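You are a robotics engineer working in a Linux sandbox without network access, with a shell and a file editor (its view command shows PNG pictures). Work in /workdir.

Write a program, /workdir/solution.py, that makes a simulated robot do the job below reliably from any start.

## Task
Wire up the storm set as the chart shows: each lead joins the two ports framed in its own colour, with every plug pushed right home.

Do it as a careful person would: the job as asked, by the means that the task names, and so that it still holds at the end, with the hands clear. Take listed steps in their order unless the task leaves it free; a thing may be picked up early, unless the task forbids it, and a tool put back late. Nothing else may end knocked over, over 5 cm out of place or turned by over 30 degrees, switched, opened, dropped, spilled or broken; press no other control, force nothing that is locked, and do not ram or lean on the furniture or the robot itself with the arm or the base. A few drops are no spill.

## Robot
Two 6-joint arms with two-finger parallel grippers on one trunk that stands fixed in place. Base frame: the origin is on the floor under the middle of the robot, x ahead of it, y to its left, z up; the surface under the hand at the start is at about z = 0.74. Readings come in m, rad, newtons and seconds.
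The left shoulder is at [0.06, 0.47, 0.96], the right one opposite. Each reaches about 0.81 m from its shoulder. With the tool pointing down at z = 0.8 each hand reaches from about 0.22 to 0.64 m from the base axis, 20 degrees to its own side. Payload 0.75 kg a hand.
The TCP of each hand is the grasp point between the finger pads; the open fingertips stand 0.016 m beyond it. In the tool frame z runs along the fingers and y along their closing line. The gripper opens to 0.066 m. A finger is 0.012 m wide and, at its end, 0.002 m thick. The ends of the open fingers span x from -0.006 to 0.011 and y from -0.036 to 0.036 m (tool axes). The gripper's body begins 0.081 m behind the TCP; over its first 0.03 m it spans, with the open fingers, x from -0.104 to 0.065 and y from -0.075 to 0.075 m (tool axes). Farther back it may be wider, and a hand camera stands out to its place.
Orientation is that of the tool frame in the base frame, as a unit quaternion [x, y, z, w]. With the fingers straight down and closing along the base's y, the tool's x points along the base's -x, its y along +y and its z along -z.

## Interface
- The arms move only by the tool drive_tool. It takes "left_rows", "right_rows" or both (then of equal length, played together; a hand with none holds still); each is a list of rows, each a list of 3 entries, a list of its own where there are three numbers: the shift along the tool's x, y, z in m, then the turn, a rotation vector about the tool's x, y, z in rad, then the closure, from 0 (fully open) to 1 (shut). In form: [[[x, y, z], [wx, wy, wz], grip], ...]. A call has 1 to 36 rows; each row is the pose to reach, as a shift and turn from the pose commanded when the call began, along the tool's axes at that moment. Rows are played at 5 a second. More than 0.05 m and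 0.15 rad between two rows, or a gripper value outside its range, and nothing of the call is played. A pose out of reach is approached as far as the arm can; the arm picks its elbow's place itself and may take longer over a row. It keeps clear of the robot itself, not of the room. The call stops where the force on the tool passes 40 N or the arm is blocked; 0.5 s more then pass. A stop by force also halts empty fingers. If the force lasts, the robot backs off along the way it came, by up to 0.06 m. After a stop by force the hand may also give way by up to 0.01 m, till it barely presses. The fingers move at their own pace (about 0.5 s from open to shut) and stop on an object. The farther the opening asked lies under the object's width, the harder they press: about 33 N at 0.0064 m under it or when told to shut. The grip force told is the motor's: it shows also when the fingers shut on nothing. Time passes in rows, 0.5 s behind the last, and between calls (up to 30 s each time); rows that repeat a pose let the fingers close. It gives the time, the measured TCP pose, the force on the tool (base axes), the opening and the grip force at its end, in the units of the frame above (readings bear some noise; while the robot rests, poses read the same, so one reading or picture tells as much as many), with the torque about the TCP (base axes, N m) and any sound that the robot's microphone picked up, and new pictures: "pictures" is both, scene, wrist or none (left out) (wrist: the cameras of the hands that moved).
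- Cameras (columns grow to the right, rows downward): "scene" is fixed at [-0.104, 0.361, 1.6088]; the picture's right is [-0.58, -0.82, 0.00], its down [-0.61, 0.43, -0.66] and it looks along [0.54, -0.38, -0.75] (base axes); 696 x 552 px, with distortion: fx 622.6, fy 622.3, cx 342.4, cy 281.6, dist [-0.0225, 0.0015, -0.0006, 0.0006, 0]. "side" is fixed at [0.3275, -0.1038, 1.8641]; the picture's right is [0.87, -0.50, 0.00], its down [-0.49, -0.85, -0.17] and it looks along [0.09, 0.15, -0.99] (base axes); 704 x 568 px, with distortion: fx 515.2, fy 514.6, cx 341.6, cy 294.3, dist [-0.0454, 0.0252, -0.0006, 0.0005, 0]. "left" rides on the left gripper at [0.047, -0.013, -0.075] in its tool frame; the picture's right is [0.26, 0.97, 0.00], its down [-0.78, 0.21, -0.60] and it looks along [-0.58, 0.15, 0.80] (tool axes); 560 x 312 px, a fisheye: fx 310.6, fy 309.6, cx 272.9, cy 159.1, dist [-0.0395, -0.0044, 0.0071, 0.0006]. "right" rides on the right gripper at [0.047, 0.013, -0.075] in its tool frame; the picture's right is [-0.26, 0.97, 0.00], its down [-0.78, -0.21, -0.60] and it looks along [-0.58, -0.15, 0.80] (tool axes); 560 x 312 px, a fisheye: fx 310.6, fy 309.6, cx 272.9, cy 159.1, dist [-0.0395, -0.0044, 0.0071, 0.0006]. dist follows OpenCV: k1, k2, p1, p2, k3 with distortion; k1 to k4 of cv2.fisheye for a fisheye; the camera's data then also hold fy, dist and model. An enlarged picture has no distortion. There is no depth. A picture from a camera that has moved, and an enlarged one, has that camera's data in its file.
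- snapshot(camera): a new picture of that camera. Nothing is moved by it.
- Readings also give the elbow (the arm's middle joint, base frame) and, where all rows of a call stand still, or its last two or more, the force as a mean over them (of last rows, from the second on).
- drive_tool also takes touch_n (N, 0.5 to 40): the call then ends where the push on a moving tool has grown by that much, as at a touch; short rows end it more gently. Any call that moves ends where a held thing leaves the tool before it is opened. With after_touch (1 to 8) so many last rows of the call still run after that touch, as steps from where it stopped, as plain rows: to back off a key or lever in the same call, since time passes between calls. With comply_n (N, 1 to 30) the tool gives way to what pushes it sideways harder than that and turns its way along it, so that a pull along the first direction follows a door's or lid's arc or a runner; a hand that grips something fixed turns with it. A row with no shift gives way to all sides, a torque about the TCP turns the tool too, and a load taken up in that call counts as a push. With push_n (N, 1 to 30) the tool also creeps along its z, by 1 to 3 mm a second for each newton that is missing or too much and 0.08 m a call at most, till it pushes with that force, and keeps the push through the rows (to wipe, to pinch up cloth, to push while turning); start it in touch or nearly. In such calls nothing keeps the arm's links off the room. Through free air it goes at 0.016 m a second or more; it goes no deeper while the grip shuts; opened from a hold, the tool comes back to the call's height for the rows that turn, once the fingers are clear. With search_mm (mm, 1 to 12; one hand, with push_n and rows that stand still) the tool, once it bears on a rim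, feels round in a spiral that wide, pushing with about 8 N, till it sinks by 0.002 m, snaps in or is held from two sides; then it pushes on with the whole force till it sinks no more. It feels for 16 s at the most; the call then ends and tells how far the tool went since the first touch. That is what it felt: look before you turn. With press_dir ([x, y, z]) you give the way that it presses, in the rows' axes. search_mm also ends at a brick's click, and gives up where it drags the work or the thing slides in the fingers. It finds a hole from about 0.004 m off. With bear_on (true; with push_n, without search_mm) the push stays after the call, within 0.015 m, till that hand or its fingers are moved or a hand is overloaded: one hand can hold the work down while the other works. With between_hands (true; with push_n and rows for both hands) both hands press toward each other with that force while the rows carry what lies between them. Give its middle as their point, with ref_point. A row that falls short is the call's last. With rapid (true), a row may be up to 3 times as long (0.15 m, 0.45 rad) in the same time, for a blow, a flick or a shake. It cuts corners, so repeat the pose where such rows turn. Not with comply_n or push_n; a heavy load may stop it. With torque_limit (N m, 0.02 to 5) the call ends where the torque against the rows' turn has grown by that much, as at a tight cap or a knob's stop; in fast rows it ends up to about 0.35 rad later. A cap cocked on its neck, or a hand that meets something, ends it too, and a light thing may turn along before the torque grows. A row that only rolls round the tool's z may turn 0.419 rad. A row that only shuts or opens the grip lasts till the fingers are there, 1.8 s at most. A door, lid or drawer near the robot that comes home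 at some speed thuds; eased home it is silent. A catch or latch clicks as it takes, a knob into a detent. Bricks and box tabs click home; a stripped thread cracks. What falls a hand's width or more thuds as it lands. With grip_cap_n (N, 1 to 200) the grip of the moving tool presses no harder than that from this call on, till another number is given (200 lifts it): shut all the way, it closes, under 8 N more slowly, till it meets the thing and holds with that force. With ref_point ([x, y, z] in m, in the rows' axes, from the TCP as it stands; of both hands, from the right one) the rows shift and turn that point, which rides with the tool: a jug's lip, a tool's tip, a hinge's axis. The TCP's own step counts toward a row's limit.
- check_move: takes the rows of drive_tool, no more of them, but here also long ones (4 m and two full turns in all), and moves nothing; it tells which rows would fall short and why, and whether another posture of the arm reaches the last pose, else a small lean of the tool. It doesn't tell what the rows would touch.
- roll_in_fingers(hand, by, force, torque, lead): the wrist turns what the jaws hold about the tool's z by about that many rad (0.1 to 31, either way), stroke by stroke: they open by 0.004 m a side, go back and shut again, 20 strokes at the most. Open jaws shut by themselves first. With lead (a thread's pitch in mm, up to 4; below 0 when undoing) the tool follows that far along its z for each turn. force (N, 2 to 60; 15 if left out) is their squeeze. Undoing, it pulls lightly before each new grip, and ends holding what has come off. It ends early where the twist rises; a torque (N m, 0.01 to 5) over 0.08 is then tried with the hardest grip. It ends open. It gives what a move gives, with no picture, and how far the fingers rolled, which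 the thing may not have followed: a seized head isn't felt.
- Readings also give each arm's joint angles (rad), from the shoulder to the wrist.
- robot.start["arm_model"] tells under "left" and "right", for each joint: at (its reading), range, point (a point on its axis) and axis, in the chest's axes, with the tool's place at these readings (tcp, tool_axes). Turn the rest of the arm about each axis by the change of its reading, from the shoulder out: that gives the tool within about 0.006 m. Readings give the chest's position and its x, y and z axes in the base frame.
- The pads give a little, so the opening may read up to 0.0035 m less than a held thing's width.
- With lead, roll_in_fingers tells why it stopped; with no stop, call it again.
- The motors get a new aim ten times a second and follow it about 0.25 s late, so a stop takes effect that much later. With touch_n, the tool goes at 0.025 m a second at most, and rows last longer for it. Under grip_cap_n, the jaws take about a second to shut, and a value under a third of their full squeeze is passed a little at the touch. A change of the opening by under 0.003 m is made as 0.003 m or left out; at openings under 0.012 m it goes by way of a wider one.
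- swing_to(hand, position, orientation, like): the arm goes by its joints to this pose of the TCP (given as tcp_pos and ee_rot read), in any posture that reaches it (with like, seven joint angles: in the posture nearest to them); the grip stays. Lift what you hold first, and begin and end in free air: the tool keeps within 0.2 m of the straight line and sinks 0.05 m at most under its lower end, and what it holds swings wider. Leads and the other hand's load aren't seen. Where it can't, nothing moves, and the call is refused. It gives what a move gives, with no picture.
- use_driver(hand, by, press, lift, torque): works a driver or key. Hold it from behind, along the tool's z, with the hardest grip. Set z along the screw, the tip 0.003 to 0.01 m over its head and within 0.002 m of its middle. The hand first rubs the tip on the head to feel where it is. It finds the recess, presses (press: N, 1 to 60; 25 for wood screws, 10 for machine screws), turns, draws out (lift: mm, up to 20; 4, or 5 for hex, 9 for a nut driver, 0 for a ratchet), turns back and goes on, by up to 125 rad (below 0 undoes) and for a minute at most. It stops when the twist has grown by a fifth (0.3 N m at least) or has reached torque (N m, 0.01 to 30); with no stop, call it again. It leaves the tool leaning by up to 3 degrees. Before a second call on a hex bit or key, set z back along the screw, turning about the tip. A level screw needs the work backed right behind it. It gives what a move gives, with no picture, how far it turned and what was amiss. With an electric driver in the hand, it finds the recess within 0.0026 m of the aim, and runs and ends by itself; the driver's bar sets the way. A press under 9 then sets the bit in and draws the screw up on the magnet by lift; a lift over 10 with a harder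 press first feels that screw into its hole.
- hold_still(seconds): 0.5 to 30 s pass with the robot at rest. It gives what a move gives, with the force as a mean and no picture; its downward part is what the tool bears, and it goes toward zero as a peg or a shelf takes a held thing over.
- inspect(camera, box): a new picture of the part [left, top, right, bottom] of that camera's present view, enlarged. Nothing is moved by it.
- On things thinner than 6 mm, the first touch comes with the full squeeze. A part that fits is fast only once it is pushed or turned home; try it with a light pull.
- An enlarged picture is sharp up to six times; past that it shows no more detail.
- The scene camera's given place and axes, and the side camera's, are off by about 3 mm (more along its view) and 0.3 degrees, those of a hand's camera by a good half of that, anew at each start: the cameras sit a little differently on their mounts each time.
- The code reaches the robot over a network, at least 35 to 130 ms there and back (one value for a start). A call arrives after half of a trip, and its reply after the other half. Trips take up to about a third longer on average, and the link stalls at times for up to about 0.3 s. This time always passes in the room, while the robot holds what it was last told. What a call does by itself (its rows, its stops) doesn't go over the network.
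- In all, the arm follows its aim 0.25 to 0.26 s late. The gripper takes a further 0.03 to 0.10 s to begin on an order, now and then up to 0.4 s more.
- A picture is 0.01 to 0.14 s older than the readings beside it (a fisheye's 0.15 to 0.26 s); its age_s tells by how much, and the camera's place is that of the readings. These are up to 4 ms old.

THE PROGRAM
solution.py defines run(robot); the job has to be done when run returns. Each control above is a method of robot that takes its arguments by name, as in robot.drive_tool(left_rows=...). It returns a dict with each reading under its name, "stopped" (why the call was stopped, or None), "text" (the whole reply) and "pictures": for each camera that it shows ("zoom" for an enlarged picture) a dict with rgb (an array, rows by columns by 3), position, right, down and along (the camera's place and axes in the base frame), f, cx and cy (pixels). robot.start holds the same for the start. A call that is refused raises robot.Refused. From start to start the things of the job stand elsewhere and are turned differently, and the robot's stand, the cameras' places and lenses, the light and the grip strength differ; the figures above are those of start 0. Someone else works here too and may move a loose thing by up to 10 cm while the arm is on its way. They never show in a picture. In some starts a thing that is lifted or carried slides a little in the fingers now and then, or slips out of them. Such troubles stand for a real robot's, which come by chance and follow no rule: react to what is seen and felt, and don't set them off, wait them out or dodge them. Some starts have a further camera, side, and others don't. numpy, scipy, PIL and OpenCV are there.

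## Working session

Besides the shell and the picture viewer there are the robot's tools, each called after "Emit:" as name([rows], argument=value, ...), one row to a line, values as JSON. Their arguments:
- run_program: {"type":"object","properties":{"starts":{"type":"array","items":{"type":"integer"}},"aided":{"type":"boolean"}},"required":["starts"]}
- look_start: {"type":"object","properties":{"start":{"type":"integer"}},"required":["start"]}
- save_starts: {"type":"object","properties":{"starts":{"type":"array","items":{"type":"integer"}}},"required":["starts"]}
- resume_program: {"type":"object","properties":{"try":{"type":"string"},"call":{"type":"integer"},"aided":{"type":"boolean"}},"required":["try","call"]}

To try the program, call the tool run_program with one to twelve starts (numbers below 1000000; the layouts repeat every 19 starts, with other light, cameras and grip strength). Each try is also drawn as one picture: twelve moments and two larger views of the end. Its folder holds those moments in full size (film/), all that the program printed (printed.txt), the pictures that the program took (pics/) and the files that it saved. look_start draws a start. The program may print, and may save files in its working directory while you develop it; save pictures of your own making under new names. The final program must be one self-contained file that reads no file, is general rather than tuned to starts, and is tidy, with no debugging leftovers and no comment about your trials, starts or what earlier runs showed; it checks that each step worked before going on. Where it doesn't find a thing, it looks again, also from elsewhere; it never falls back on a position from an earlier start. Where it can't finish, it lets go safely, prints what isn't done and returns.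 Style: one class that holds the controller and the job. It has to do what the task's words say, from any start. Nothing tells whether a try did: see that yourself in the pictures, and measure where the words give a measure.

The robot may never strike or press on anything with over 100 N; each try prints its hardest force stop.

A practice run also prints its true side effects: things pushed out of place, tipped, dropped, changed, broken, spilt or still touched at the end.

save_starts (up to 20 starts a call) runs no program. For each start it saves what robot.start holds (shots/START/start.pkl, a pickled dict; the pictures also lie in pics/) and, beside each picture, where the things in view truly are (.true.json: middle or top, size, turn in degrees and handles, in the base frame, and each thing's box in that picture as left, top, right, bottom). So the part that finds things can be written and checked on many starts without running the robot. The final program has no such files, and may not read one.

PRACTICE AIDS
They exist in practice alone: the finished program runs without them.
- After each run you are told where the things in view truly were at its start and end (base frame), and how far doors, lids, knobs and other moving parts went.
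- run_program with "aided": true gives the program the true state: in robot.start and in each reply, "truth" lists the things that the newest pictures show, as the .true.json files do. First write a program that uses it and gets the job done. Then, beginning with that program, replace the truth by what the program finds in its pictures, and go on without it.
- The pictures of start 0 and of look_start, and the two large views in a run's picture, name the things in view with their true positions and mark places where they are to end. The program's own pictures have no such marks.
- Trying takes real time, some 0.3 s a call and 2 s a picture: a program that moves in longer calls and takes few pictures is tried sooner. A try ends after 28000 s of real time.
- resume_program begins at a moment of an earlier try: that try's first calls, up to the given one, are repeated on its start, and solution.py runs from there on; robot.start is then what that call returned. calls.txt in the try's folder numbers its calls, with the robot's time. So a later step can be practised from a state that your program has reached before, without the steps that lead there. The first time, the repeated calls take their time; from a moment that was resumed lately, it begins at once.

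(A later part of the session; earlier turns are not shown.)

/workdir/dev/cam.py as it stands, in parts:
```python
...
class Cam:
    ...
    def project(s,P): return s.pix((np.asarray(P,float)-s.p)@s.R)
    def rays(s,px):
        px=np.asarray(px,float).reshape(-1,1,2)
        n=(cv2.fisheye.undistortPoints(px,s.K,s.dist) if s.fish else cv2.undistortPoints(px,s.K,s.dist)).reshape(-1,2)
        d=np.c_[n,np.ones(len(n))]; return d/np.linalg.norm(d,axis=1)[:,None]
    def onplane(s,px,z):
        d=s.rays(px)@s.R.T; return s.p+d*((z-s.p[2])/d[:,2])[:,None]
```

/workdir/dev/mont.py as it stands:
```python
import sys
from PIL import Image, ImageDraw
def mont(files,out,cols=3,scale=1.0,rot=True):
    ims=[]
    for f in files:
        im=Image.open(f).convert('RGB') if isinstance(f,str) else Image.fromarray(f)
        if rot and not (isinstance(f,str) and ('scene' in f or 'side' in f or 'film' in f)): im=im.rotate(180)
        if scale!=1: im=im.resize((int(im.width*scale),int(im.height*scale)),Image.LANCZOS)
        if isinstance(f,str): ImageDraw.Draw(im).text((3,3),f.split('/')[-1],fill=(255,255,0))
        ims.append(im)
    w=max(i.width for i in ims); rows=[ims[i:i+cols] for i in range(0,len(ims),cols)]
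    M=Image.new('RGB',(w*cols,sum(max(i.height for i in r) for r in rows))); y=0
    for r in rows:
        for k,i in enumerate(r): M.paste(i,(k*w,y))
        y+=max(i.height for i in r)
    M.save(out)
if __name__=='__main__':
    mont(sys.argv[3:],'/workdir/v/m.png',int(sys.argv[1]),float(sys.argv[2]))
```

```bash
cd /workdir; R=$(ls -d runs/* | tail -1); echo $R; grep -v '^right_\|^chest' $R/printed.txt | cut -c1-400; ls $R/pics | grep png | tr '\n' ' '
```

```text
runs/003_start0
1 swing r cmd [ 0.35 -0.25  0.95] err [-1.4  0.6 -9.8] dq [ 1. 30. -4. 13.  6. -6.] F [1.4, 4.2, -0.5] w 0.0659 0.1  t 1.9
2 swing l cmd [0.3424 0.322  0.8574] err [-0.2 -1.8 -0.1] dq [ 2.  2. -4.  6.  2. -2.] F [-0.2, -1.3, 2.2] w 0.0659 0.1  t 3.7
3  l cmd [0.3424 0.322  0.7974] err [-0.1 -1.1  0.9] dq [-0. -0. -3.  8.  2. -7.] F [0.6, -1.5, 1.0] w 0.0401 0.0  t 4.7
5  l cmd [0.3424 0.322  0.7694] err [-0.8 -0.3 -0.5] dq [-1.  1. -2.  9.  1. -5.] F [0.6, -0.5, 1.8] w 0.0401 0.0  t 5.5
7  l cmd [0.3424 0.322  0.7374] err [-1.8  1.  19.9] dq [ -0. -57.  10.  23.  47. -36.] F [-1.5, 0.5, 0.0] w 0.0401 0.1 stopped in row 9 (left hand): the force on the tool changed by as much as was asked; the commanded pose now lies on the row's line, as far along as the tool got t 8.0
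time_s: 8.0
left_tcp_pos: [0.3406, 0.323, 0.7573]
left_ee_rot: [-0.646, 0.717, 0.177, 0.19]
left_contact_force: [-1.5, 0.5, 0.0]
left_torque: [-0.1, -0.03, -0.04]
left_gripper_width: 0.0401
left_gripper_force: 0.1
left_joint angles: [0.738, 0.552, 0.0, 2.03, -0.51, 0.962, 2.583]
left_elbow: [0.2139, 0.3299, 1.184]
left joints allow a turn about the tool's z of: [5.585, -0.349]
stopped in row 9 (left hand): the force on the tool changed by as much as was asked; the commanded pose now lies on the row's line, as far along as the tool got
10  l cmd [0.3424 0.322  0.7374] err [-2.1  1.4 20. ] dq [ -1. -57.  10.  25.  48. -38.] F [0.3, -0.2, 0.5] w 0.0127 32.5  t 9.7
12  l cmd [0.3424 0.322  0.7974] err [-4.8  3.4 10.7] dq [ -0. -21.  -1.  19.  53. -35.] F [0.7, 0.0, -3.8] w 0.0127 33.4  t 10.7
14 swing l cmd [0.42 0.28 0.81] err [ -4.2   2.4 -14.3] dq [ 1. 38. -3.  5. -0.  5.] F [3.7, -3.3, -3.6] w 0.0127 32.8  t 12.4
15  l cmd [0.47  0.24  0.785] err [-3.8  4.2 -4. ] dq [-4.  2. 13.  4. -4. -5.] F [-3.9, 3.0, 2.1] w 0.0127 32.5  t 13.6
17 swing r cmd [0.42 0.05 0.8 ] err [ -6.3  -3.5 -10. ] dq [ 3.  7. 15. -7.  4.  6.] F [-3.9, -3.9, 3.1] w 0.0659 0.1  t 16.3
[{'name': 'yellow lead', 'centre': [0.476, 0.256, 0.743], 'corners': [[0.477, 0.129, 0.747], [0.474, 0.382, 0.747], [0.474, 0.382, 0.747], [0.477, 0.129, 0.747]], 'top_z': 0.747}, {'name': 'yellow round plug', 'centre': [0.474, 0.404, 0.747], 'size': [0.014, 0.014, 0.048], 'yaw': 1.0, 'tilt': 90, 'foot_top_z': [0.74, 0.754]}, {'name': 'yellow round plug', 'centre': [0.478, 0.108, 0.747], 'size': [
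real 53.06179428100586
000_left.png 000_right.png 000_scene.png 000_side.png 003_left.png 004_zoom.png 005_left.png 007_zoom.png 008_left.png 009_zoom.png 010_zoom.png 011_left.png 012_zoom.png 013_left.png 013_scene.png 014_zoom.png 016_left.png 016_scene.png 017_zoom.png 019_right.png 020_side.png 021_zoom.png 
```

```bash
cd /workdir/runs/003_start0/pics; python3 ../../../dev/mont.py 3 1 003_left.png 011_left.png 016_left.png 004_zoom.png 009_zoom.png 010_zoom.png 014_zoom.png 017_zoom.png 021_zoom.png 019_right.png 020_side.png 016_scene.png
```

```text
(no output)
```

View /workdir/v/m.png

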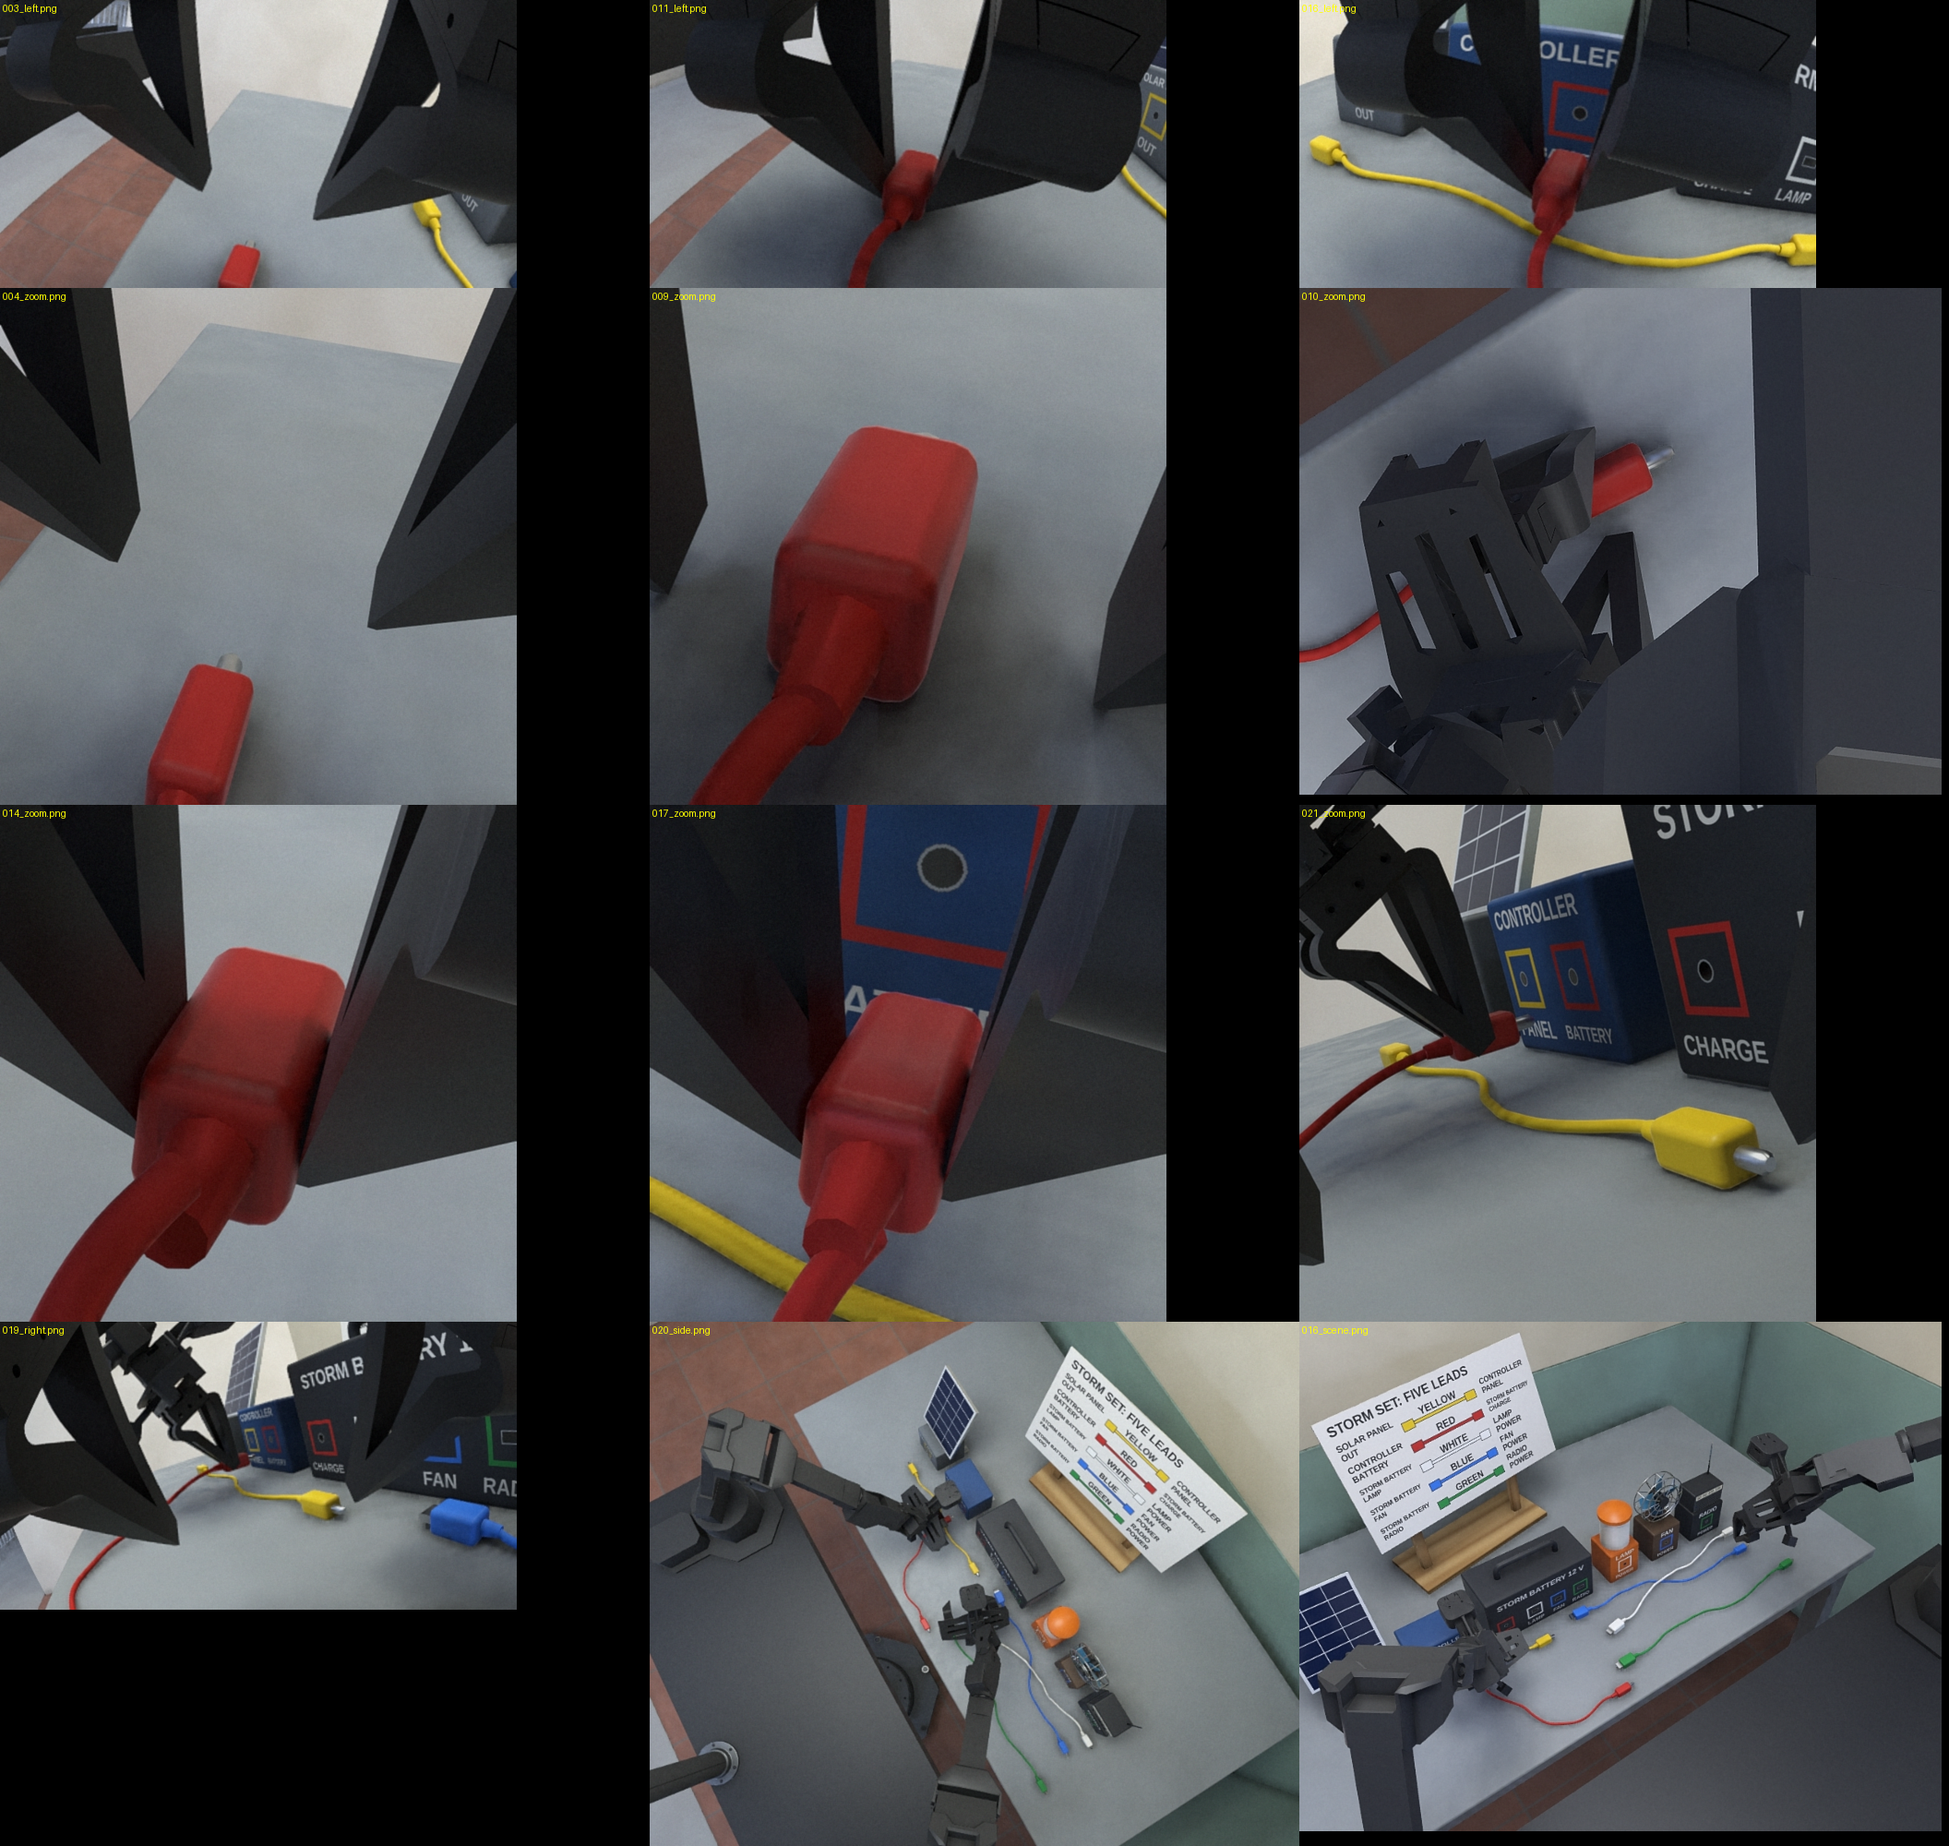

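```bash
cd /workdir; cat > dev/frames.py <<'EOF'
import numpy as np, cv2
from scipy.spatial.transform import Rotation as Rot
from cam import Cam
def score(rgb,colour):
    a=rgb.astype(np.float32); r,g,b=a[...,0],a[...,1],a[...,2]
    return {'yellow':np.minimum(r,g)-b,'red':r-np.maximum(g,b),'green':g-np.maximum(r,b*0.8),'blue':b-r*0.7-g*0.3,'white':np.minimum(np.minimum(r,g),b)}[colour]
def quads(rgb,colour,minside=10):
    s=cv2.GaussianBlur(score(rgb,colour),(0,0),0.6); out=[]
    for t in ((40,55,70,90,110,130,155,180) if colour=='white' else (6,10,15,22,32,45,65,90)):
        cs,hi=cv2.findContours((s>t).astype(np.uint8),cv2.RETR_CCOMP,cv2.CHAIN_APPROX_NONE)
        for c,h in zip(cs,hi[0] if hi is not None else []):
            if h[3]<0: continue
            a=cv2.contourArea(c); A=cv2.contourArea(cs[h[3]])
            if a<minside**2 or not 0.4<a/A<0.85: continue
            q=cv2.approxPolyDP(cs[h[3]],0.04*cv2.arcLength(cs[h[3]],True),True)
            if len(q)!=4 or cv2.contourArea(q)<0.85*A: continue
            q=q.reshape(4,2).astype(float)
            if all(np.linalg.norm(q.mean(0)-o.mean(0))>5 for o in out): out.append(q)
    return out
def sample(img,uv): 
    return cv2.remap(img,uv[...,0].astype(np.float32),uv[...,1].astype(np.float32),cv2.INTER_LINEAR,borderMode=cv2.BORDER_REPLICATE)
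def edges(img,uv,n,reach):
    """strongest fall of img along n within reach px"""
    t=np.arange(-reach-1,reach+1.01,0.5); tg=np.c_[-n[:,1],n[:,0]]
    prof=sum(sample(img,uv[:,None]+n[:,None]*t[None,:,None]+k*tg[:,None]) for k in (-1,0,1))/3
    g=prof[:,:-2]-prof[:,2:]; t=t[1:-1]
    i=np.clip(g.argmax(1),1,len(t)-2); r=np.arange(len(uv)); a,b,c=g[r,i-1],g[r,i],g[r,i+1]
    d=np.clip(0.5*(a-c)/np.minimum(a-2*b+c,-1e-6),-1,1)
    return t[i]+0.5*d,b
def ring(outer,inner,n=14):
    P=[];N=[];K=[]
    for k,(h,sg) in enumerate(((outer,1),(inner,-1))):
        for d in ((1,0),(0,1),(-1,0),(0,-1)):
            for u in np.linspace(-1,1,n)*(inner-0.001):
                P.append([0,d[0]*h-d[1]*u,d[1]*h+d[0]*u]); N.append([0,d[0]*sg,d[1]*sg]); K.append(k)
    return np.array(P),np.array(N,float),np.array(K)
def refine(cam,colour,p,R,outer=0.014,inner=0.0115,verbose=False):
    """p,R: frame pose in base (x into the device)"""
    img=cv2.GaussianBlur(score(cam.rgb,colour),(0,0),0.7); P,N,K=ring(outer,inner); T=np.cross(N,[1,0,0])
    pxm=cam.f[0]/np.linalg.norm(p-cam.p); bias=np.zeros(2)
    for it,reach in enumerate((0.003,0.002,0.0012,0.0012,0.001)):
        X=P@R.T+p; uv=cam.project(X); tg=cam.project(X+1e-4*T@R.T)-uv; n=np.c_[-tg[:,1],tg[:,0]]; n/=np.linalg.norm(n,axis=1)[:,None]
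        dn=((cam.project(X+1e-4*N@R.T)-uv)*n).sum(1)/1e-4; n*=np.sign(dn)[:,None]; dn=abs(dn)
        d,g=edges(img,uv,n,max(2,round(reach*pxm))); tgt=uv+n*d[:,None]
        H,W=img.shape; ok=(g>0.4*np.percentile(g,75))&(uv>3).all(1)&(uv<[W-4,H-4]).all(1)
        for _ in range(4):
            X=P@R.T+p; uv=cam.project(X); r=((tgt-uv)*n).sum(1)-dn*bias[K]
            G=np.stack([((cam.project(X+1e-5*e)-uv)*n).sum(1)/1e-5 for e in np.eye(3)],1)
            Jm=np.c_[G,np.cross(X-p,G),dn*(K==0),dn*(K==1)]
            Jm=np.c_[Jm[:,:6],Jm[:,6]+Jm[:,7]]
            sg=max(0.1,1.5*np.median(abs(r[ok]))); w=ok/(1+(r/sg/2)**2)/sg**2
            Hs=Jm.T@(Jm*w[:,None]); dx=np.linalg.solve(Hs+1e-3*np.eye(7),Jm.T@(w*r))
            p=p+dx[:3]; R=Rot.from_rotvec(dx[3:6]).as_matrix()@R; bias+=dx[6]
    return p,R,dict(sg=sg,ok=ok.mean(),bias=bias[0],sd=np.sqrt(np.diag(np.linalg.inv(Hs))),pts=tgt[ok],X=P[ok],n=n[ok],K=K[ok])
def find(cam,outer=0.014,inner=0.0115):
    out=[]
    for colour in ('yellow','red','white','blue','green'):
        for q in quads(cam.rgb,colour):
            d=cam.rays(q)@cam.R.T
            if (d[:,0]<0.1).any(): continue
            yz=d[:,1:]/d[:,:1]; side=np.sqrt(cv2.contourArea(yz.astype(np.float32)*1000))/1000
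            p=cam.p+np.r_[1,yz.mean(0)]*2*outer/side
            try: p,R,info=refine(cam,colour,p,np.eye(3),outer,inner)
            except Exception as e: continue
            out.append((colour,p,R,info))
    return out
EOF
cat > dev/a4.py <<'EOF'
import pickle,sys; sys.path.insert(0,'dev')
from frames import *
np.set_printoptions(precision=4, suppress=True, linewidth=200)
for run in ('002_start0','003_start0'):
  L=pickle.load(open(f'runs/{run}/log.pkl','rb'))
  for i,o in enumerate(L):
    for k,d in o['pictures'].items():
        if k in('scene','side'): continue
        c=Cam(d)
        for col,p,R,info in find(c):
            print(run[:3],i,k,col,p,np.degrees(Rot.from_matrix(R).as_rotvec()).round(1),'sg %.2f ok %.2f bias %.2f'%(info['sg'],info['ok'],info['bias']*1e3),'dist %.3f'%np.linalg.norm(p-c.p),np.degrees(info['sd'][3:6]).round(2))
EOF
python3 dev/a4.py
```

```text
002 0 right white [ 0.4996 -0.1038  0.8165] [-2.2 -2.   6.2] sg 0.35 ok 0.97 bias 0.66 dist 0.344 [0.46 0.36 0.73]
002 0 right blue [ 0.5111 -0.1961  0.8183] [-3.1 -1.7  5.7] sg 0.43 ok 0.97 bias 1.36 dist 0.366 [0.66 0.52 0.89]
002 0 left white [0.4858 0.0981 0.8242] [-1.2 -2.   0.5] sg 0.31 ok 0.97 bias 0.82 dist 0.380 [0.48 0.34 0.69]
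002 1 left yellow [0.5035 0.415  0.7977] [ 0.7 -4.9  2.6] sg 0.26 ok 1.00 bias 0.56 dist 0.244 [0.23 0.27 0.44]
002 1 left yellow [0.5038 0.3154 0.7998] [-1.1 -5.6  0.4] sg 0.25 ok 1.00 bias 0.55 dist 0.234 [0.21 0.23 0.44]
002 1 left red [0.5021 0.4146 0.7988] [ 0.6 -5.   2.5] sg 0.52 ok 0.99 bias 1.33 dist 0.242 [0.49 0.55 0.91]
002 1 left red [0.5041 0.3154 0.7996] [-1.3 -5.4  0.3] sg 0.30 ok 0.96 bias 1.20 dist 0.234 [0.27 0.27 0.57]
002 1 left red [0.5063 0.2674 0.7991] [-2.1 -5.1 -0.8] sg 0.21 ok 1.00 bias 0.52 dist 0.246 [0.19 0.22 0.36]
002 1 left red [0.5113 0.182  0.7974] [-2.9 -4.  -1.8] sg 0.19 ok 0.97 bias 0.91 dist 0.288 [0.24 0.27 0.32]
002 1 left white [0.5037 0.3154 0.7999] [-1.2 -5.6  0.7] sg 0.16 ok 0.96 bias 1.08 dist 0.233 [0.16 0.15 0.32]
002 1 left white [0.5132 0.1266 0.7973] [-3.  -3.5 -1.6] sg 0.19 ok 0.98 bias 0.64 dist 0.324 [0.27 0.31 0.3 ]
002 2 right white [ 0.4998 -0.1401  0.7777] [-3.6 -3.6  7.2] sg 0.12 ok 0.96 bias 0.47 dist 0.279 [0.15 0.19 0.2 ]
002 2 right blue [ 0.5042 -0.2346  0.7899] [-4.5 -4.9  6.4] sg 0.24 ok 1.00 bias 0.45 dist 0.239 [0.21 0.26 0.43]
002 2 right green [ 0.5131 -0.3306  0.799 ] [-6.4 -4.9  4. ] sg 0.26 ok 1.00 bias 0.36 dist 0.240 [0.22 0.25 0.48]
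002 3 left yellow [0.5079 0.4158 0.7778] [ 1.9 -6.1  4.9] sg 0.18 ok 1.00 bias 0.16 dist 0.161 [0.1  0.21 0.31]
002 3 left red [0.5071 0.4155 0.778 ] [ 1.5 -6.2  4.8] sg 0.75 ok 1.00 bias 0.70 dist 0.160 [0.4  0.86 1.23]
002 4 zoom yellow [0.5071 0.4155 0.7814] [ 1.9 -6.5  5.6] sg 0.41 ok 1.00 bias 0.12 dist 0.158 [0.08 0.17 0.25]
002 4 zoom red [0.5069 0.4154 0.7815] [ 1.9 -6.5  4.9] sg 0.73 ok 1.00 bias 0.29 dist 0.158 [0.13 0.29 0.42]
002 5 left yellow [0.5046 0.2915 0.7837] [ 1.2 -6.9  6.3] sg 0.21 ok 1.00 bias 0.27 dist 0.151 [0.11 0.23 0.38]
002 5 left red [0.5047 0.2915 0.7837] [ 1.  -6.8  6.3] sg 0.21 ok 1.00 bias 0.76 dist 0.151 [0.11 0.24 0.39]
002 5 left red [0.5037 0.2436 0.785 ] [-0.8 -9.1  0.7] sg 0.20 ok 1.00 bias 0.13 dist 0.144 [0.1  0.17 0.36]
002 5 left white [0.5046 0.2915 0.7837] [ 0.9 -6.7  5.8] sg 0.22 ok 0.96 bias 0.76 dist 0.151 [0.12 0.26 0.41]
002 6 zoom yellow [0.5058 0.2974 0.7837] [ 1.4 -6.5  6.8] sg 0.49 ok 1.00 bias 0.16 dist 0.154 [0.09 0.2  0.3 ]
002 6 zoom red [0.5058 0.2974 0.7837] [ 1.4 -6.4  6.9] sg 0.50 ok 1.00 bias 0.33 dist 0.154 [0.09 0.2  0.3 ]
002 6 zoom red [0.5041 0.2491 0.7851] [-0.5 -9.3  1.5] sg 0.56 ok 1.00 bias 0.12 dist 0.144 [0.09 0.17 0.35]
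002 7 left red [0.5041 0.1456 0.7827] [ 1.4 -7.8  5.7] sg 0.22 ok 1.00 bias 0.17 dist 0.146 [0.11 0.22 0.37]
002 7 left white [1.0112 0.0506 0.6139] [ 4.6 12.8 27.7] sg 0.50 ok 0.74 bias 1.58 dist 0.678 [ 7.2   9.37 29.18]
002 8 zoom red [0.505  0.1509 0.783 ] [ 1.5 -7.4  6.3] sg 0.50 ok 1.00 bias 0.12 dist 0.148 [0.09 0.18 0.3 ]
002 8 zoom blue [0.6516 0.0866 0.7291] [-0.3 -5.5  0.9] sg 0.34 ok 0.51 bias -0.56 dist 0.299 [0.32 3.16 1.15]
002 10 right green [ 0.518  -0.3233  0.7823] [-5.7 -9.7  4.9] sg 0.15 ok 1.00 bias 0.15 dist 0.159 [0.08 0.15 0.3 ]
002 12 right blue [ 0.5128 -0.2061  0.7875] [ -5.2 -10.1   4.6] sg 0.18 ok 1.00 bias 0.16 dist 0.150 [0.09 0.17 0.36]
002 14 right white [ 0.5096 -0.1005  0.7847] [-4.6 -9.5  6.2] sg 0.17 ok 1.00 bias 0.18 dist 0.150 [0.09 0.17 0.33]
002 16 right white [0.704  0.2523 0.735 ] [ 15.5  53.8 -51.1] sg 0.98 ok 0.81 bias 0.93 dist 0.423 [1.82 1.97 1.93]
002 16 right green [0.512  0.004  0.7866] [-5.8 -9.9  2.9] sg 0.19 ok 1.00 bias 0.15 dist 0.148 [0.09 0.17 0.36]
002 17 zoom green [0.5124 0.0024 0.7872] [-5.9 -9.9  2.9] sg 0.70 ok 1.00 bias 0.12 dist 0.149 [0.09 0.17 0.34]
002 18 right white [0.8034 0.3658 0.6995] [  6.2  42.7 -51.5] sg 0.10 ok 0.52 bias 5.69 dist 0.545 [0.41 0.6  0.71]
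002 18 right green [ 0.5254 -0.0059  0.7851] [-6.4 -8.3  1.5] sg 0.21 ok 1.00 bias 0.14 dist 0.126 [0.09 0.17 0.33]
002 49 right green [ 0.5178 -0.0041  0.7839] [-6.2 -9.8  1. ] sg 0.32 ok 1.00 bias 0.13 dist 0.115 [0.12 0.25 0.51]
003 0 right white [ 0.4996 -0.1038  0.8165] [-2.2 -2.   6.2] sg 0.35 ok 0.97 bias 0.66 dist 0.344 [0.46 0.36 0.73]
003 0 right blue [ 0.5111 -0.1961  0.8183] [-3.1 -1.7  5.7] sg 0.43 ok 0.97 bias 1.36 dist 0.366 [0.66 0.52 0.89]
003 0 left white [0.4858 0.0981 0.8242] [-1.2 -2.   0.5] sg 0.31 ok 0.97 bias 0.82 dist 0.380 [0.48 0.34 0.69]
003 12 left yellow [0.5046 0.4063 0.7924] [ 0.8 -0.9  5.4] sg 0.22 ok 0.99 bias 0.47 dist 0.235 [0.21 0.38 0.25]
003 12 left red [0.5034 0.405  0.7928] [ 2.3 -1.7  4.7] sg 0.55 ok 0.98 bias 1.06 dist 0.233 [0.55 0.93 0.64]
003 18 right red [0.5024 0.1576 0.7819] [-0.3 -3.6 10.2] sg 0.34 ok 1.00 bias 0.45 dist 0.228 [0.37 0.46 0.27]
003 18 right white [0.4876 0.2975 0.7783] [-0.2 -3.7  9.3] sg 0.41 ok 0.90 bias 1.43 dist 0.351 [0.79 0.7  0.38]
003 20 zoom yellow [0.4866 0.2943 0.7797] [-0.9 -3.3  8.5] sg 0.35 ok 1.00 bias 0.34 dist 0.347 [0.21 0.22 0.12]
003 20 zoom red [0.4923 0.2438 0.781 ] [-0.7 -3.4  8.8] sg 0.11 ok 1.00 bias 0.20 dist 0.301 [0.06 0.06 0.04]
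003 20 zoom red [0.5021 0.157  0.7832] [-0.5 -3.8 10. ] sg 0.16 ok 1.00 bias 0.16 dist 0.227 [0.07 0.08 0.05]
003 20 zoom white [0.4805 0.2739 0.7818] [-2.4 -2.5  7.2] sg 1.43 ok 1.00 bias -0.22 dist 0.326 [0.82 0.81 0.44]
numpy/_core/fromnumeric.py:3860: RuntimeWarning: Mean of empty slice.
  return _methods._mean(a, axis=axis, dtype=dtype,
numpy/_core/_methods.py:144: RuntimeWarning: invalid value encountered in scalar divide
  ret = ret.dtype.type(ret / rcount)
```

```bash
cd /workdir; cat > dev/a5.py <<'EOF'
import pickle,sys,warnings; sys.path.insert(0,'dev'); warnings.simplefilter('ignore')
from frames import *
from scipy.optimize import least_squares
np.set_printoptions(precision=4, suppress=True, linewidth=200)
def fit(run,i,k,want):
    c=Cam(pickle.load(open(f'runs/{run}/log.pkl','rb'))[i]['pictures'][k]); F=find(c)
    F=[min((f for f in F if f[0]==col),key=lambda f:abs(f[1][1]-y)) for col,y in want]
    def res(x):
        R=Rot.from_rotvec(x[:3]).as_matrix(); out=[]
        for j,(col,p,_,inf) in enumerate(F):
            o=x[3:6]+R@[0,x[8+j-1] if j else 0,0]
            d=c.rays(inf['pts'])@c.R.T@R; e=(c.p-o)@R; X=e-d*(e[0]/d[:,:1])
            m=inf['X']; K=inf['K']; h=np.where(K==0,0.014,0.0115); isy=np.isclose(abs(m[:,1]),h)
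            b=np.where(K==0,1,-1)*x[7]
            out.append(np.where(isy,abs(X[:,1])-(0.01275+x[6]+b),abs(X[:,2])-(0.01275+b))*1e3)
        return np.concatenate(out)
    x0=np.r_[0,0,0,F[0][1],0,0.00125,[f[1][1]-F[0][1][1] for f in F[1:]]]
    r=least_squares(res,x0,loss='soft_l1',f_scale=0.1,x_scale=np.r_[[1]*3,[0.1]*(len(x0)-3)])
    print(run,i,k,'rot',np.degrees(r.x[:3]).round(2),'p',r.x[3:6],'dw,halfthick',r.x[6:8]*1e3,'dy',r.x[8:],'rms',np.std(r.fun).round(3))
fit('002_start0',6,'zoom',[('yellow',.29),('red',.24)])
fit('002_start0',5,'left',[('yellow',.29),('red',.24)])
fit('002_start0',1,'left',[('yellow',.41),('yellow',.31),('red',.26),('red',.18),('white',.12)])
fit('002_start0',2,'right',[('white',-.14),('blue',-.23),('green',-.33)])
fit('003_start0',20,'zoom',[('yellow',.29),('red',.24),('red',.15)])
EOF
python3 dev/a5.py
```

```text
002_start0 6 zoom rot [-0.47  0.24  1.93] p [0.5124 0.2999 0.7816] dw,halfthick [0.9499 1.4391] dy [-0.0507] rms 0.025
002_start0 5 left rot [-0.52  0.23  2.  ] p [0.5118 0.2939 0.7815] dw,halfthick [0.9367 1.4998] dy [-0.0506] rms 0.093
002_start0 1 left rot [-0.82 -1.41  0.71] p [0.5149 0.4195 0.789 ] dw,halfthick [0.9234 1.9562] dy [-0.1059 -0.1564 -0.2431 -0.299 ] rms 0.261
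002_start0 2 right rot [-5.58 -0.65  5.06] p [ 0.5076 -0.1339  0.7711] dw,halfthick [0.899  1.7636] dy [-0.0983 -0.2013] rms 0.138
003_start0 20 zoom rot [-1.22 -3.2   6.87] p [0.4864 0.2938 0.7797] dw,halfthick [0.924  1.5153] dy [-0.0501 -0.1367] rms 0.25
```

```bash
cd /workdir; python3 - <<'EOF'
s=open('dev/frames.py').read()
s=s.replace("""            for u in np.linspace(-1,1,n)*(inner-0.001):
                P.append([0,d[0]*h-d[1]*u,d[1]*h+d[0]*u])""","""            for u in np.linspace(-1,1,n)*(inner-0.001):
                P.append([0,d[0]*(h+0.001)-d[1]*u,d[1]*h+d[0]*u])""").replace('outer=0.014,inner=0.0115','outer=0.015,inner=0.012').replace('2*outer/side','0.031/side')
open('dev/frames.py','w').write(s)
EOF
cat > dev/sil.py <<'EOF'
import numpy as np, cv2
from scipy.spatial.transform import Rotation as Rot
from frames import score, edges, sample
def sphere(n=7):
    a=np.linspace(0,np.pi/2,n); A,B=np.meshgrid(a,a)
    return np.unique(np.round(np.c_[(np.cos(A)*np.cos(B)).ravel(),(np.sin(A)*np.cos(B)).ravel(),np.sin(B).ravel()],9),axis=0)
SP=sphere(); SG=np.array([[i,j,k] for i in(-1,1) for j in(-1,1) for k in(-1,1)],float)
def rbox(half,r): return (SG[:,None]*(np.array(half)-r+r*SP[None])).reshape(-1,3)
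def outline(cam,V,p,R,n=120):
    uv=cam.project(V@R.T+p); h=cv2.convexHull(uv.astype(np.float32),returnPoints=False)[:,0]; g=np.roll(h,-1)
    L=np.linalg.norm(uv[g]-uv[h],axis=1); c=np.r_[0,np.cumsum(L)]; t=(np.arange(n)+.5)/n*c[-1]; i=np.searchsorted(c,t)-1; f=((t-c[i])/L[i])[:,None]
    d=(uv[g]-uv[h])[i]/L[i][:,None]; nn=np.c_[d[:,1],-d[:,0]]
    nn*=np.sign(((uv[h][i]-uv.mean(0))*nn).sum(1))[:,None]
    return h[i],g[i],f,nn
def fit(cam,img,model,x,prior,reach=(20,12,8,5,4,3),keep=None):
    """model(x)->V,p,R"""
    x=np.array(x,float); x0=x.copy(); prior=np.array(prior,float)
    for rc in reach:
        V,p,R=model(x); h,g,f,n=outline(cam,V,p,R)
        def pts(x):
            V,p,R=model(x); return cam.project((V[h]*(1-f)+V[g]*f)@R.T+p)
        uv=pts(x); d,gr=edges(img,uv,n,rc); tgt=uv+n*d[:,None]; ok=gr>0.25*np.percentile(gr,75)
        H,W=img.shape; ok&=(uv>3).all(1)&(uv<[W-4,H-4]).all(1)
        if keep: ok&=keep(V[h]*(1-f)+V[g]*f)
        for _ in range(4):
            uv=pts(x); r=((tgt-uv)*n).sum(1)
            Jm=np.stack([((pts(x+1e-3*prior[i]*np.eye(len(x))[i])-uv)*n).sum(1)/1e-3 for i in range(len(x))],1)
            sg=max(0.3,1.5*np.median(abs(r[ok]))); w=ok/(1+(r/sg/2)**2)**2/sg**2
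            Hs=Jm.T@(Jm*w[:,None])+np.eye(len(x))
            x=x+prior*np.linalg.solve(Hs,Jm.T@(w*r)-(x-x0)/prior)
    return x,dict(sg=sg,uv=uv,tgt=tgt,ok=ok&(abs(r)<3*sg),sd=prior*np.sqrt(np.diag(np.linalg.inv(Hs))))
def draw(cam,info,extra=()):
    im=cam.rgb.copy()
    for u,t,k in zip(info['uv'],info['tgt'],info['ok']):
        cv2.circle(im,tuple((u*16).astype(int)),16,(0,255,0) if k else (255,0,255),-1,cv2.LINE_AA,4)
    for P in extra: cv2.circle(im,tuple((cam.project(P)*16).astype(int)),20,(0,255,255),-1,cv2.LINE_AA,4)
    return im
EOF
cat > dev/a6.py <<'EOF'
import pickle,sys,warnings; sys.path.insert(0,'dev'); warnings.simplefilter('ignore')
from frames import *; from sil import *; from mont import mont
np.set_printoptions(precision=4, suppress=True, linewidth=200)
L=pickle.load(open('runs/003_start0/log.pkl','rb')); out=[]
c=Cam(L[20]['pictures']['zoom']); F=[f for f in find(c) if f[0]=='red']
for f in F: print(f[1],np.degrees(Rot.from_matrix(f[2]).as_rotvec()))
f=min(F,key=lambda f:f[1][1]); c.p=(c.p-f[1])@f[2]; c.R=f[2].T@c.R   # frame coords
P=c.onplane([559-(1738-1321)*1.066,559-(1165-818)*1.066],-0.025)[0]; print(P)
def model(x): return rbox([x[4]/2,0.007,0.007],x[5]),x[:3],Rot.from_euler('z',x[3]).as_matrix()
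x,inf=fit(c,cv2.GaussianBlur(score(c.rgb,'yellow'),(0,0),1),model,[*P,-1.57,0.026,0.002],[.01,.01,.01,.2,.004,.001]); print(x,inf['sd'],inf['sg'])
V,p,R=model(x); out.append(draw(c,inf,[p+R@[x[4]/2+d,0,z] for d in (0,0.005,0.01) for z in (-0.00275,0.00275)]))
# in hand
for i in (8,13,16):
    d=L[i]['pictures']['zoom']; c=Cam(d); o=L[i]['last']; p0=np.array(o['left_tcp_pos'])
    Rm=np.array([[0.26,0.97,0],[-0.78,0.21,-0.6],[-0.58,0.15,0.8]]).T
    Rt=Rot.from_quat(o['left_ee_rot']).as_matrix(); c.p=(c.p-p0)@Rt; c.R=Rt.T@c.R; print('cam in tool',c.p,c.R.T.round(4).tolist())
    def model(x): return rbox([x[6]/2,0.007,0.007],x[7]),x[:3],(Rot.from_euler('y',np.pi-0)*Rot.from_euler('YZX',x[3:6])).as_matrix()
    x,inf=fit(c,cv2.GaussianBlur(score(c.rgb,'red'),(0,0),1),model,[0,0,0.012,0.52,0,0,0.026,0.002],[.01,.01,.01,.2,.2,.2,.004,.001],reach=(40,30,20,12,8,5,4,3),keep=lambda X:(X[:,0]>-0.008)|(X[:,2]>-0.003)|(abs(X[:,1])>0.006)); print(x,np.degrees(x[3:6]),inf['sd'],inf['sg'])
    V,p,R=model(x); out.append(draw(c,inf,[p+R@[x[6]/2+d,0,z] for d in (0.01,) for z in (0,0.00275)]))
mont(out,'v/m.png',4,0.9)
EOF
python3 dev/a6.py
```

```text
[0.4986 0.2606 0.7791] [-1.2058 -3.1577  6.7582]
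[0.5093 0.1691 0.7814] [-1.246  -3.1116  6.8787]
[-0.0583 -0.0652 -0.025 ]
[-0.0484 -0.0484 -0.0319 -1.5566  0.0277  0.0035] [0.0006 0.0009 0.0004 0.0023 0.0001 0.0001] 0.3
cam in tool [ 0.0473 -0.0124 -0.0763] [[0.2577, 0.9662, 0.0011], [-0.775, 0.2074, -0.597], [-0.5771, 0.153, 0.8022]]
[0.0018 0.0023 0.0113 0.5371 0.022  0.0003 0.0275 0.0033] [30.7753  1.263   0.0196] [0.0001 0.     0.0001 0.0035 0.0009 0.0019 0.0001 0.    ] 0.3
cam in tool [ 0.0464 -0.0119 -0.0763] [[0.2584, 0.966, 0.0], [-0.775, 0.2073, -0.597], [-0.5767, 0.1542, 0.8023]]
[0.     0.0016 0.0131 0.5741 0.0221 0.0088 0.0299 0.0031] [32.895   1.2669  0.5061] [0.0001 0.     0.0002 0.0089 0.0031 0.0041 0.0004 0.0001] 0.525862290051049
cam in tool [ 0.0466 -0.0129 -0.0756] [[0.2565, 0.9666, 0.0002], [-0.7753, 0.2058, -0.5971], [-0.5772, 0.153, 0.8022]]
[0.0001 0.0006 0.0139 0.5554 0.0197 0.0115 0.0289 0.0029] [31.8225  1.1259  0.6604] [0.0001 0.     0.0002 0.0061 0.0018 0.0027 0.0002 0.    ] 0.34645652822138395
```

View /workdir/v/m.png

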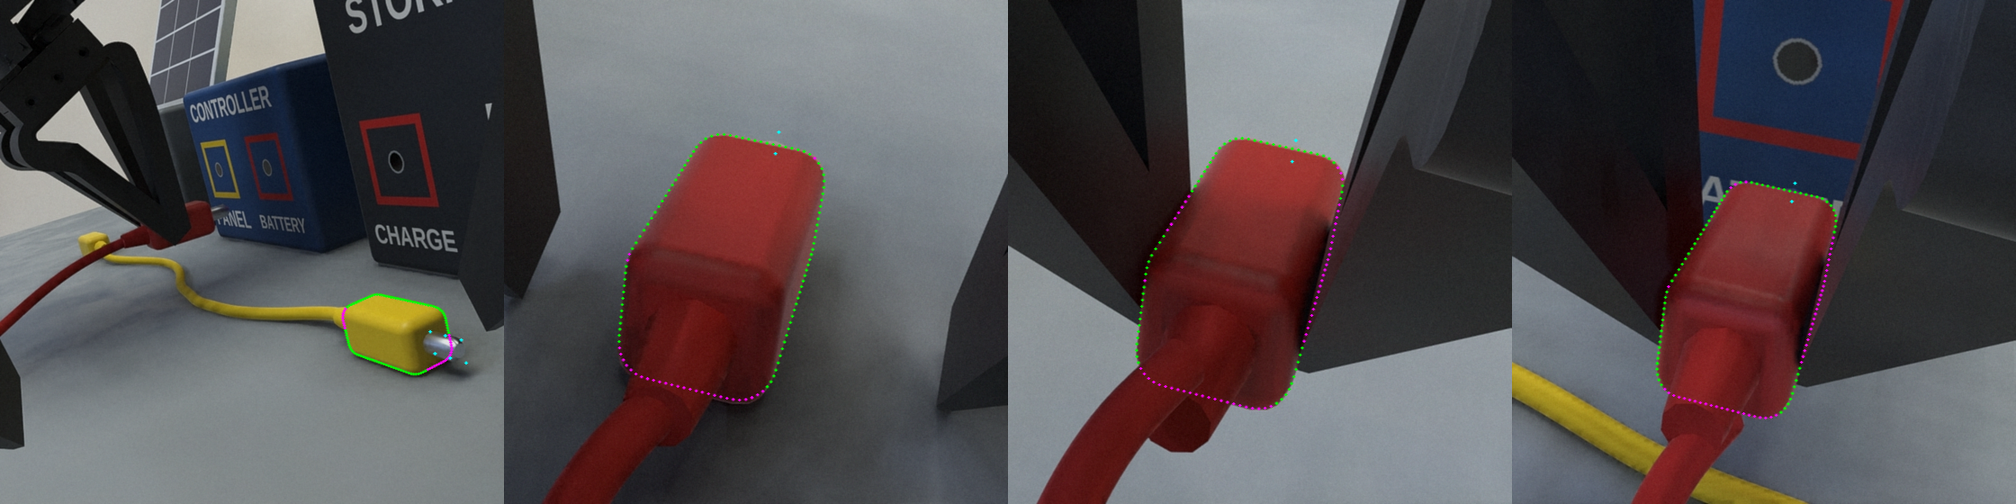

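```bash
cd /workdir; cat > dev/a7.py <<'EOF'
import pickle,sys,warnings; sys.path.insert(0,'dev'); warnings.simplefilter('ignore')
from frames import *; from sil import *; from mont import mont
np.set_printoptions(precision=4, suppress=True, linewidth=200)
L=pickle.load(open('runs/002_start0/log.pkl','rb')); out=[]
def rect(c,p,R,half,res,grid):
    Z,Y=np.meshgrid(np.arange(half[1],-half[0],-res),np.arange(half[2],-half[2],-res),indexing='ij')
    im=sample(c.rgb,c.project(np.stack([0*Y,Y,Z],-1)@R.T+p)); im=cv2.convertScaleAbs(im,alpha=1.5)
    for g in np.arange(-100,100)*grid:
        a=int(round((half[2]-g)/res)); b=int(round((half[1]-g)/res)); l=16 if round(g/grid)%5==0 else 7
        if 0<=a<im.shape[1]: im[:l,a]=(255,0,255); im[-l:,a]=(255,0,255)
        if 0<=b<im.shape[0]: im[b,:l]=(255,0,255); im[b,-l:]=(255,0,255)
    return im
for i,k,col in ((6,'zoom','red'),(17,'zoom','green')):
    c=Cam(L[i]['pictures'][k]); f=min((f for f in find(c) if f[0]==col),key=lambda f:f[1][1]); print(f[1],np.degrees(Rot.from_matrix(f[2]).as_rotvec()),f[3]['bias'])
    out.append(rect(c,f[1],f[2],(.01,.01,.01),0.00004,0.001))
    img=cv2.cvtColor(c.rgb,cv2.COLOR_RGB2GRAY).astype(np.float32); t=np.arange(-0.009,0.009,0.00002)
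    for ax in (1,2):
        X=np.zeros((len(t),3)); X[:,ax]=t; pr=sample(img,c.project(X@f[2].T+f[1])[None])[0]; m=pr>(pr.max()+pr[len(t)//2])/2; print(t[1:][m[1:]!=m[:-1]]*1e3)
for i,k,col in ((3,'left','yellow'),(10,'right','green'),(12,'right','blue'),(14,'right','white')):
    c=Cam(L[i]['pictures'][k]); f=min((f for f in find(c) if f[0]==col),key=lambda f:f[3]['sg']); print(f[1],np.degrees(Rot.from_matrix(f[2]).as_rotvec()))
    out.append(rect(c,f[1],f[2],(.05,.075,.0625),0.00025,0.01))
mont(out,'v/m.png',3,1,rot=False)
EOF
python3 dev/a7.py
```

```text
[0.5226 0.2493 0.7792] [-0.4523  0.0581  1.9477] 9.156855452392252e-07
[-4.   -3.26  3.46  4.12]
[-3.94 -3.28  3.28  3.96]
[0.5313 0.0012 0.7818] [-5.5034 -0.561   4.3865] -4.661002436676989e-06
[-7.18 -6.6   6.64  7.34]
[-3.44 -2.88  2.82  3.4 ]
[0.5239 0.4215 0.772 ] [0.1083 0.1905 0.8192]
[ 0.5383 -0.3231  0.7762] [-5.6834 -0.2984  5.5848]
[ 0.5323 -0.2057  0.7822] [-5.3673  0.2813  4.8406]
[ 0.5285 -0.098   0.7792] [-5.6067  0.156   3.8743]
```

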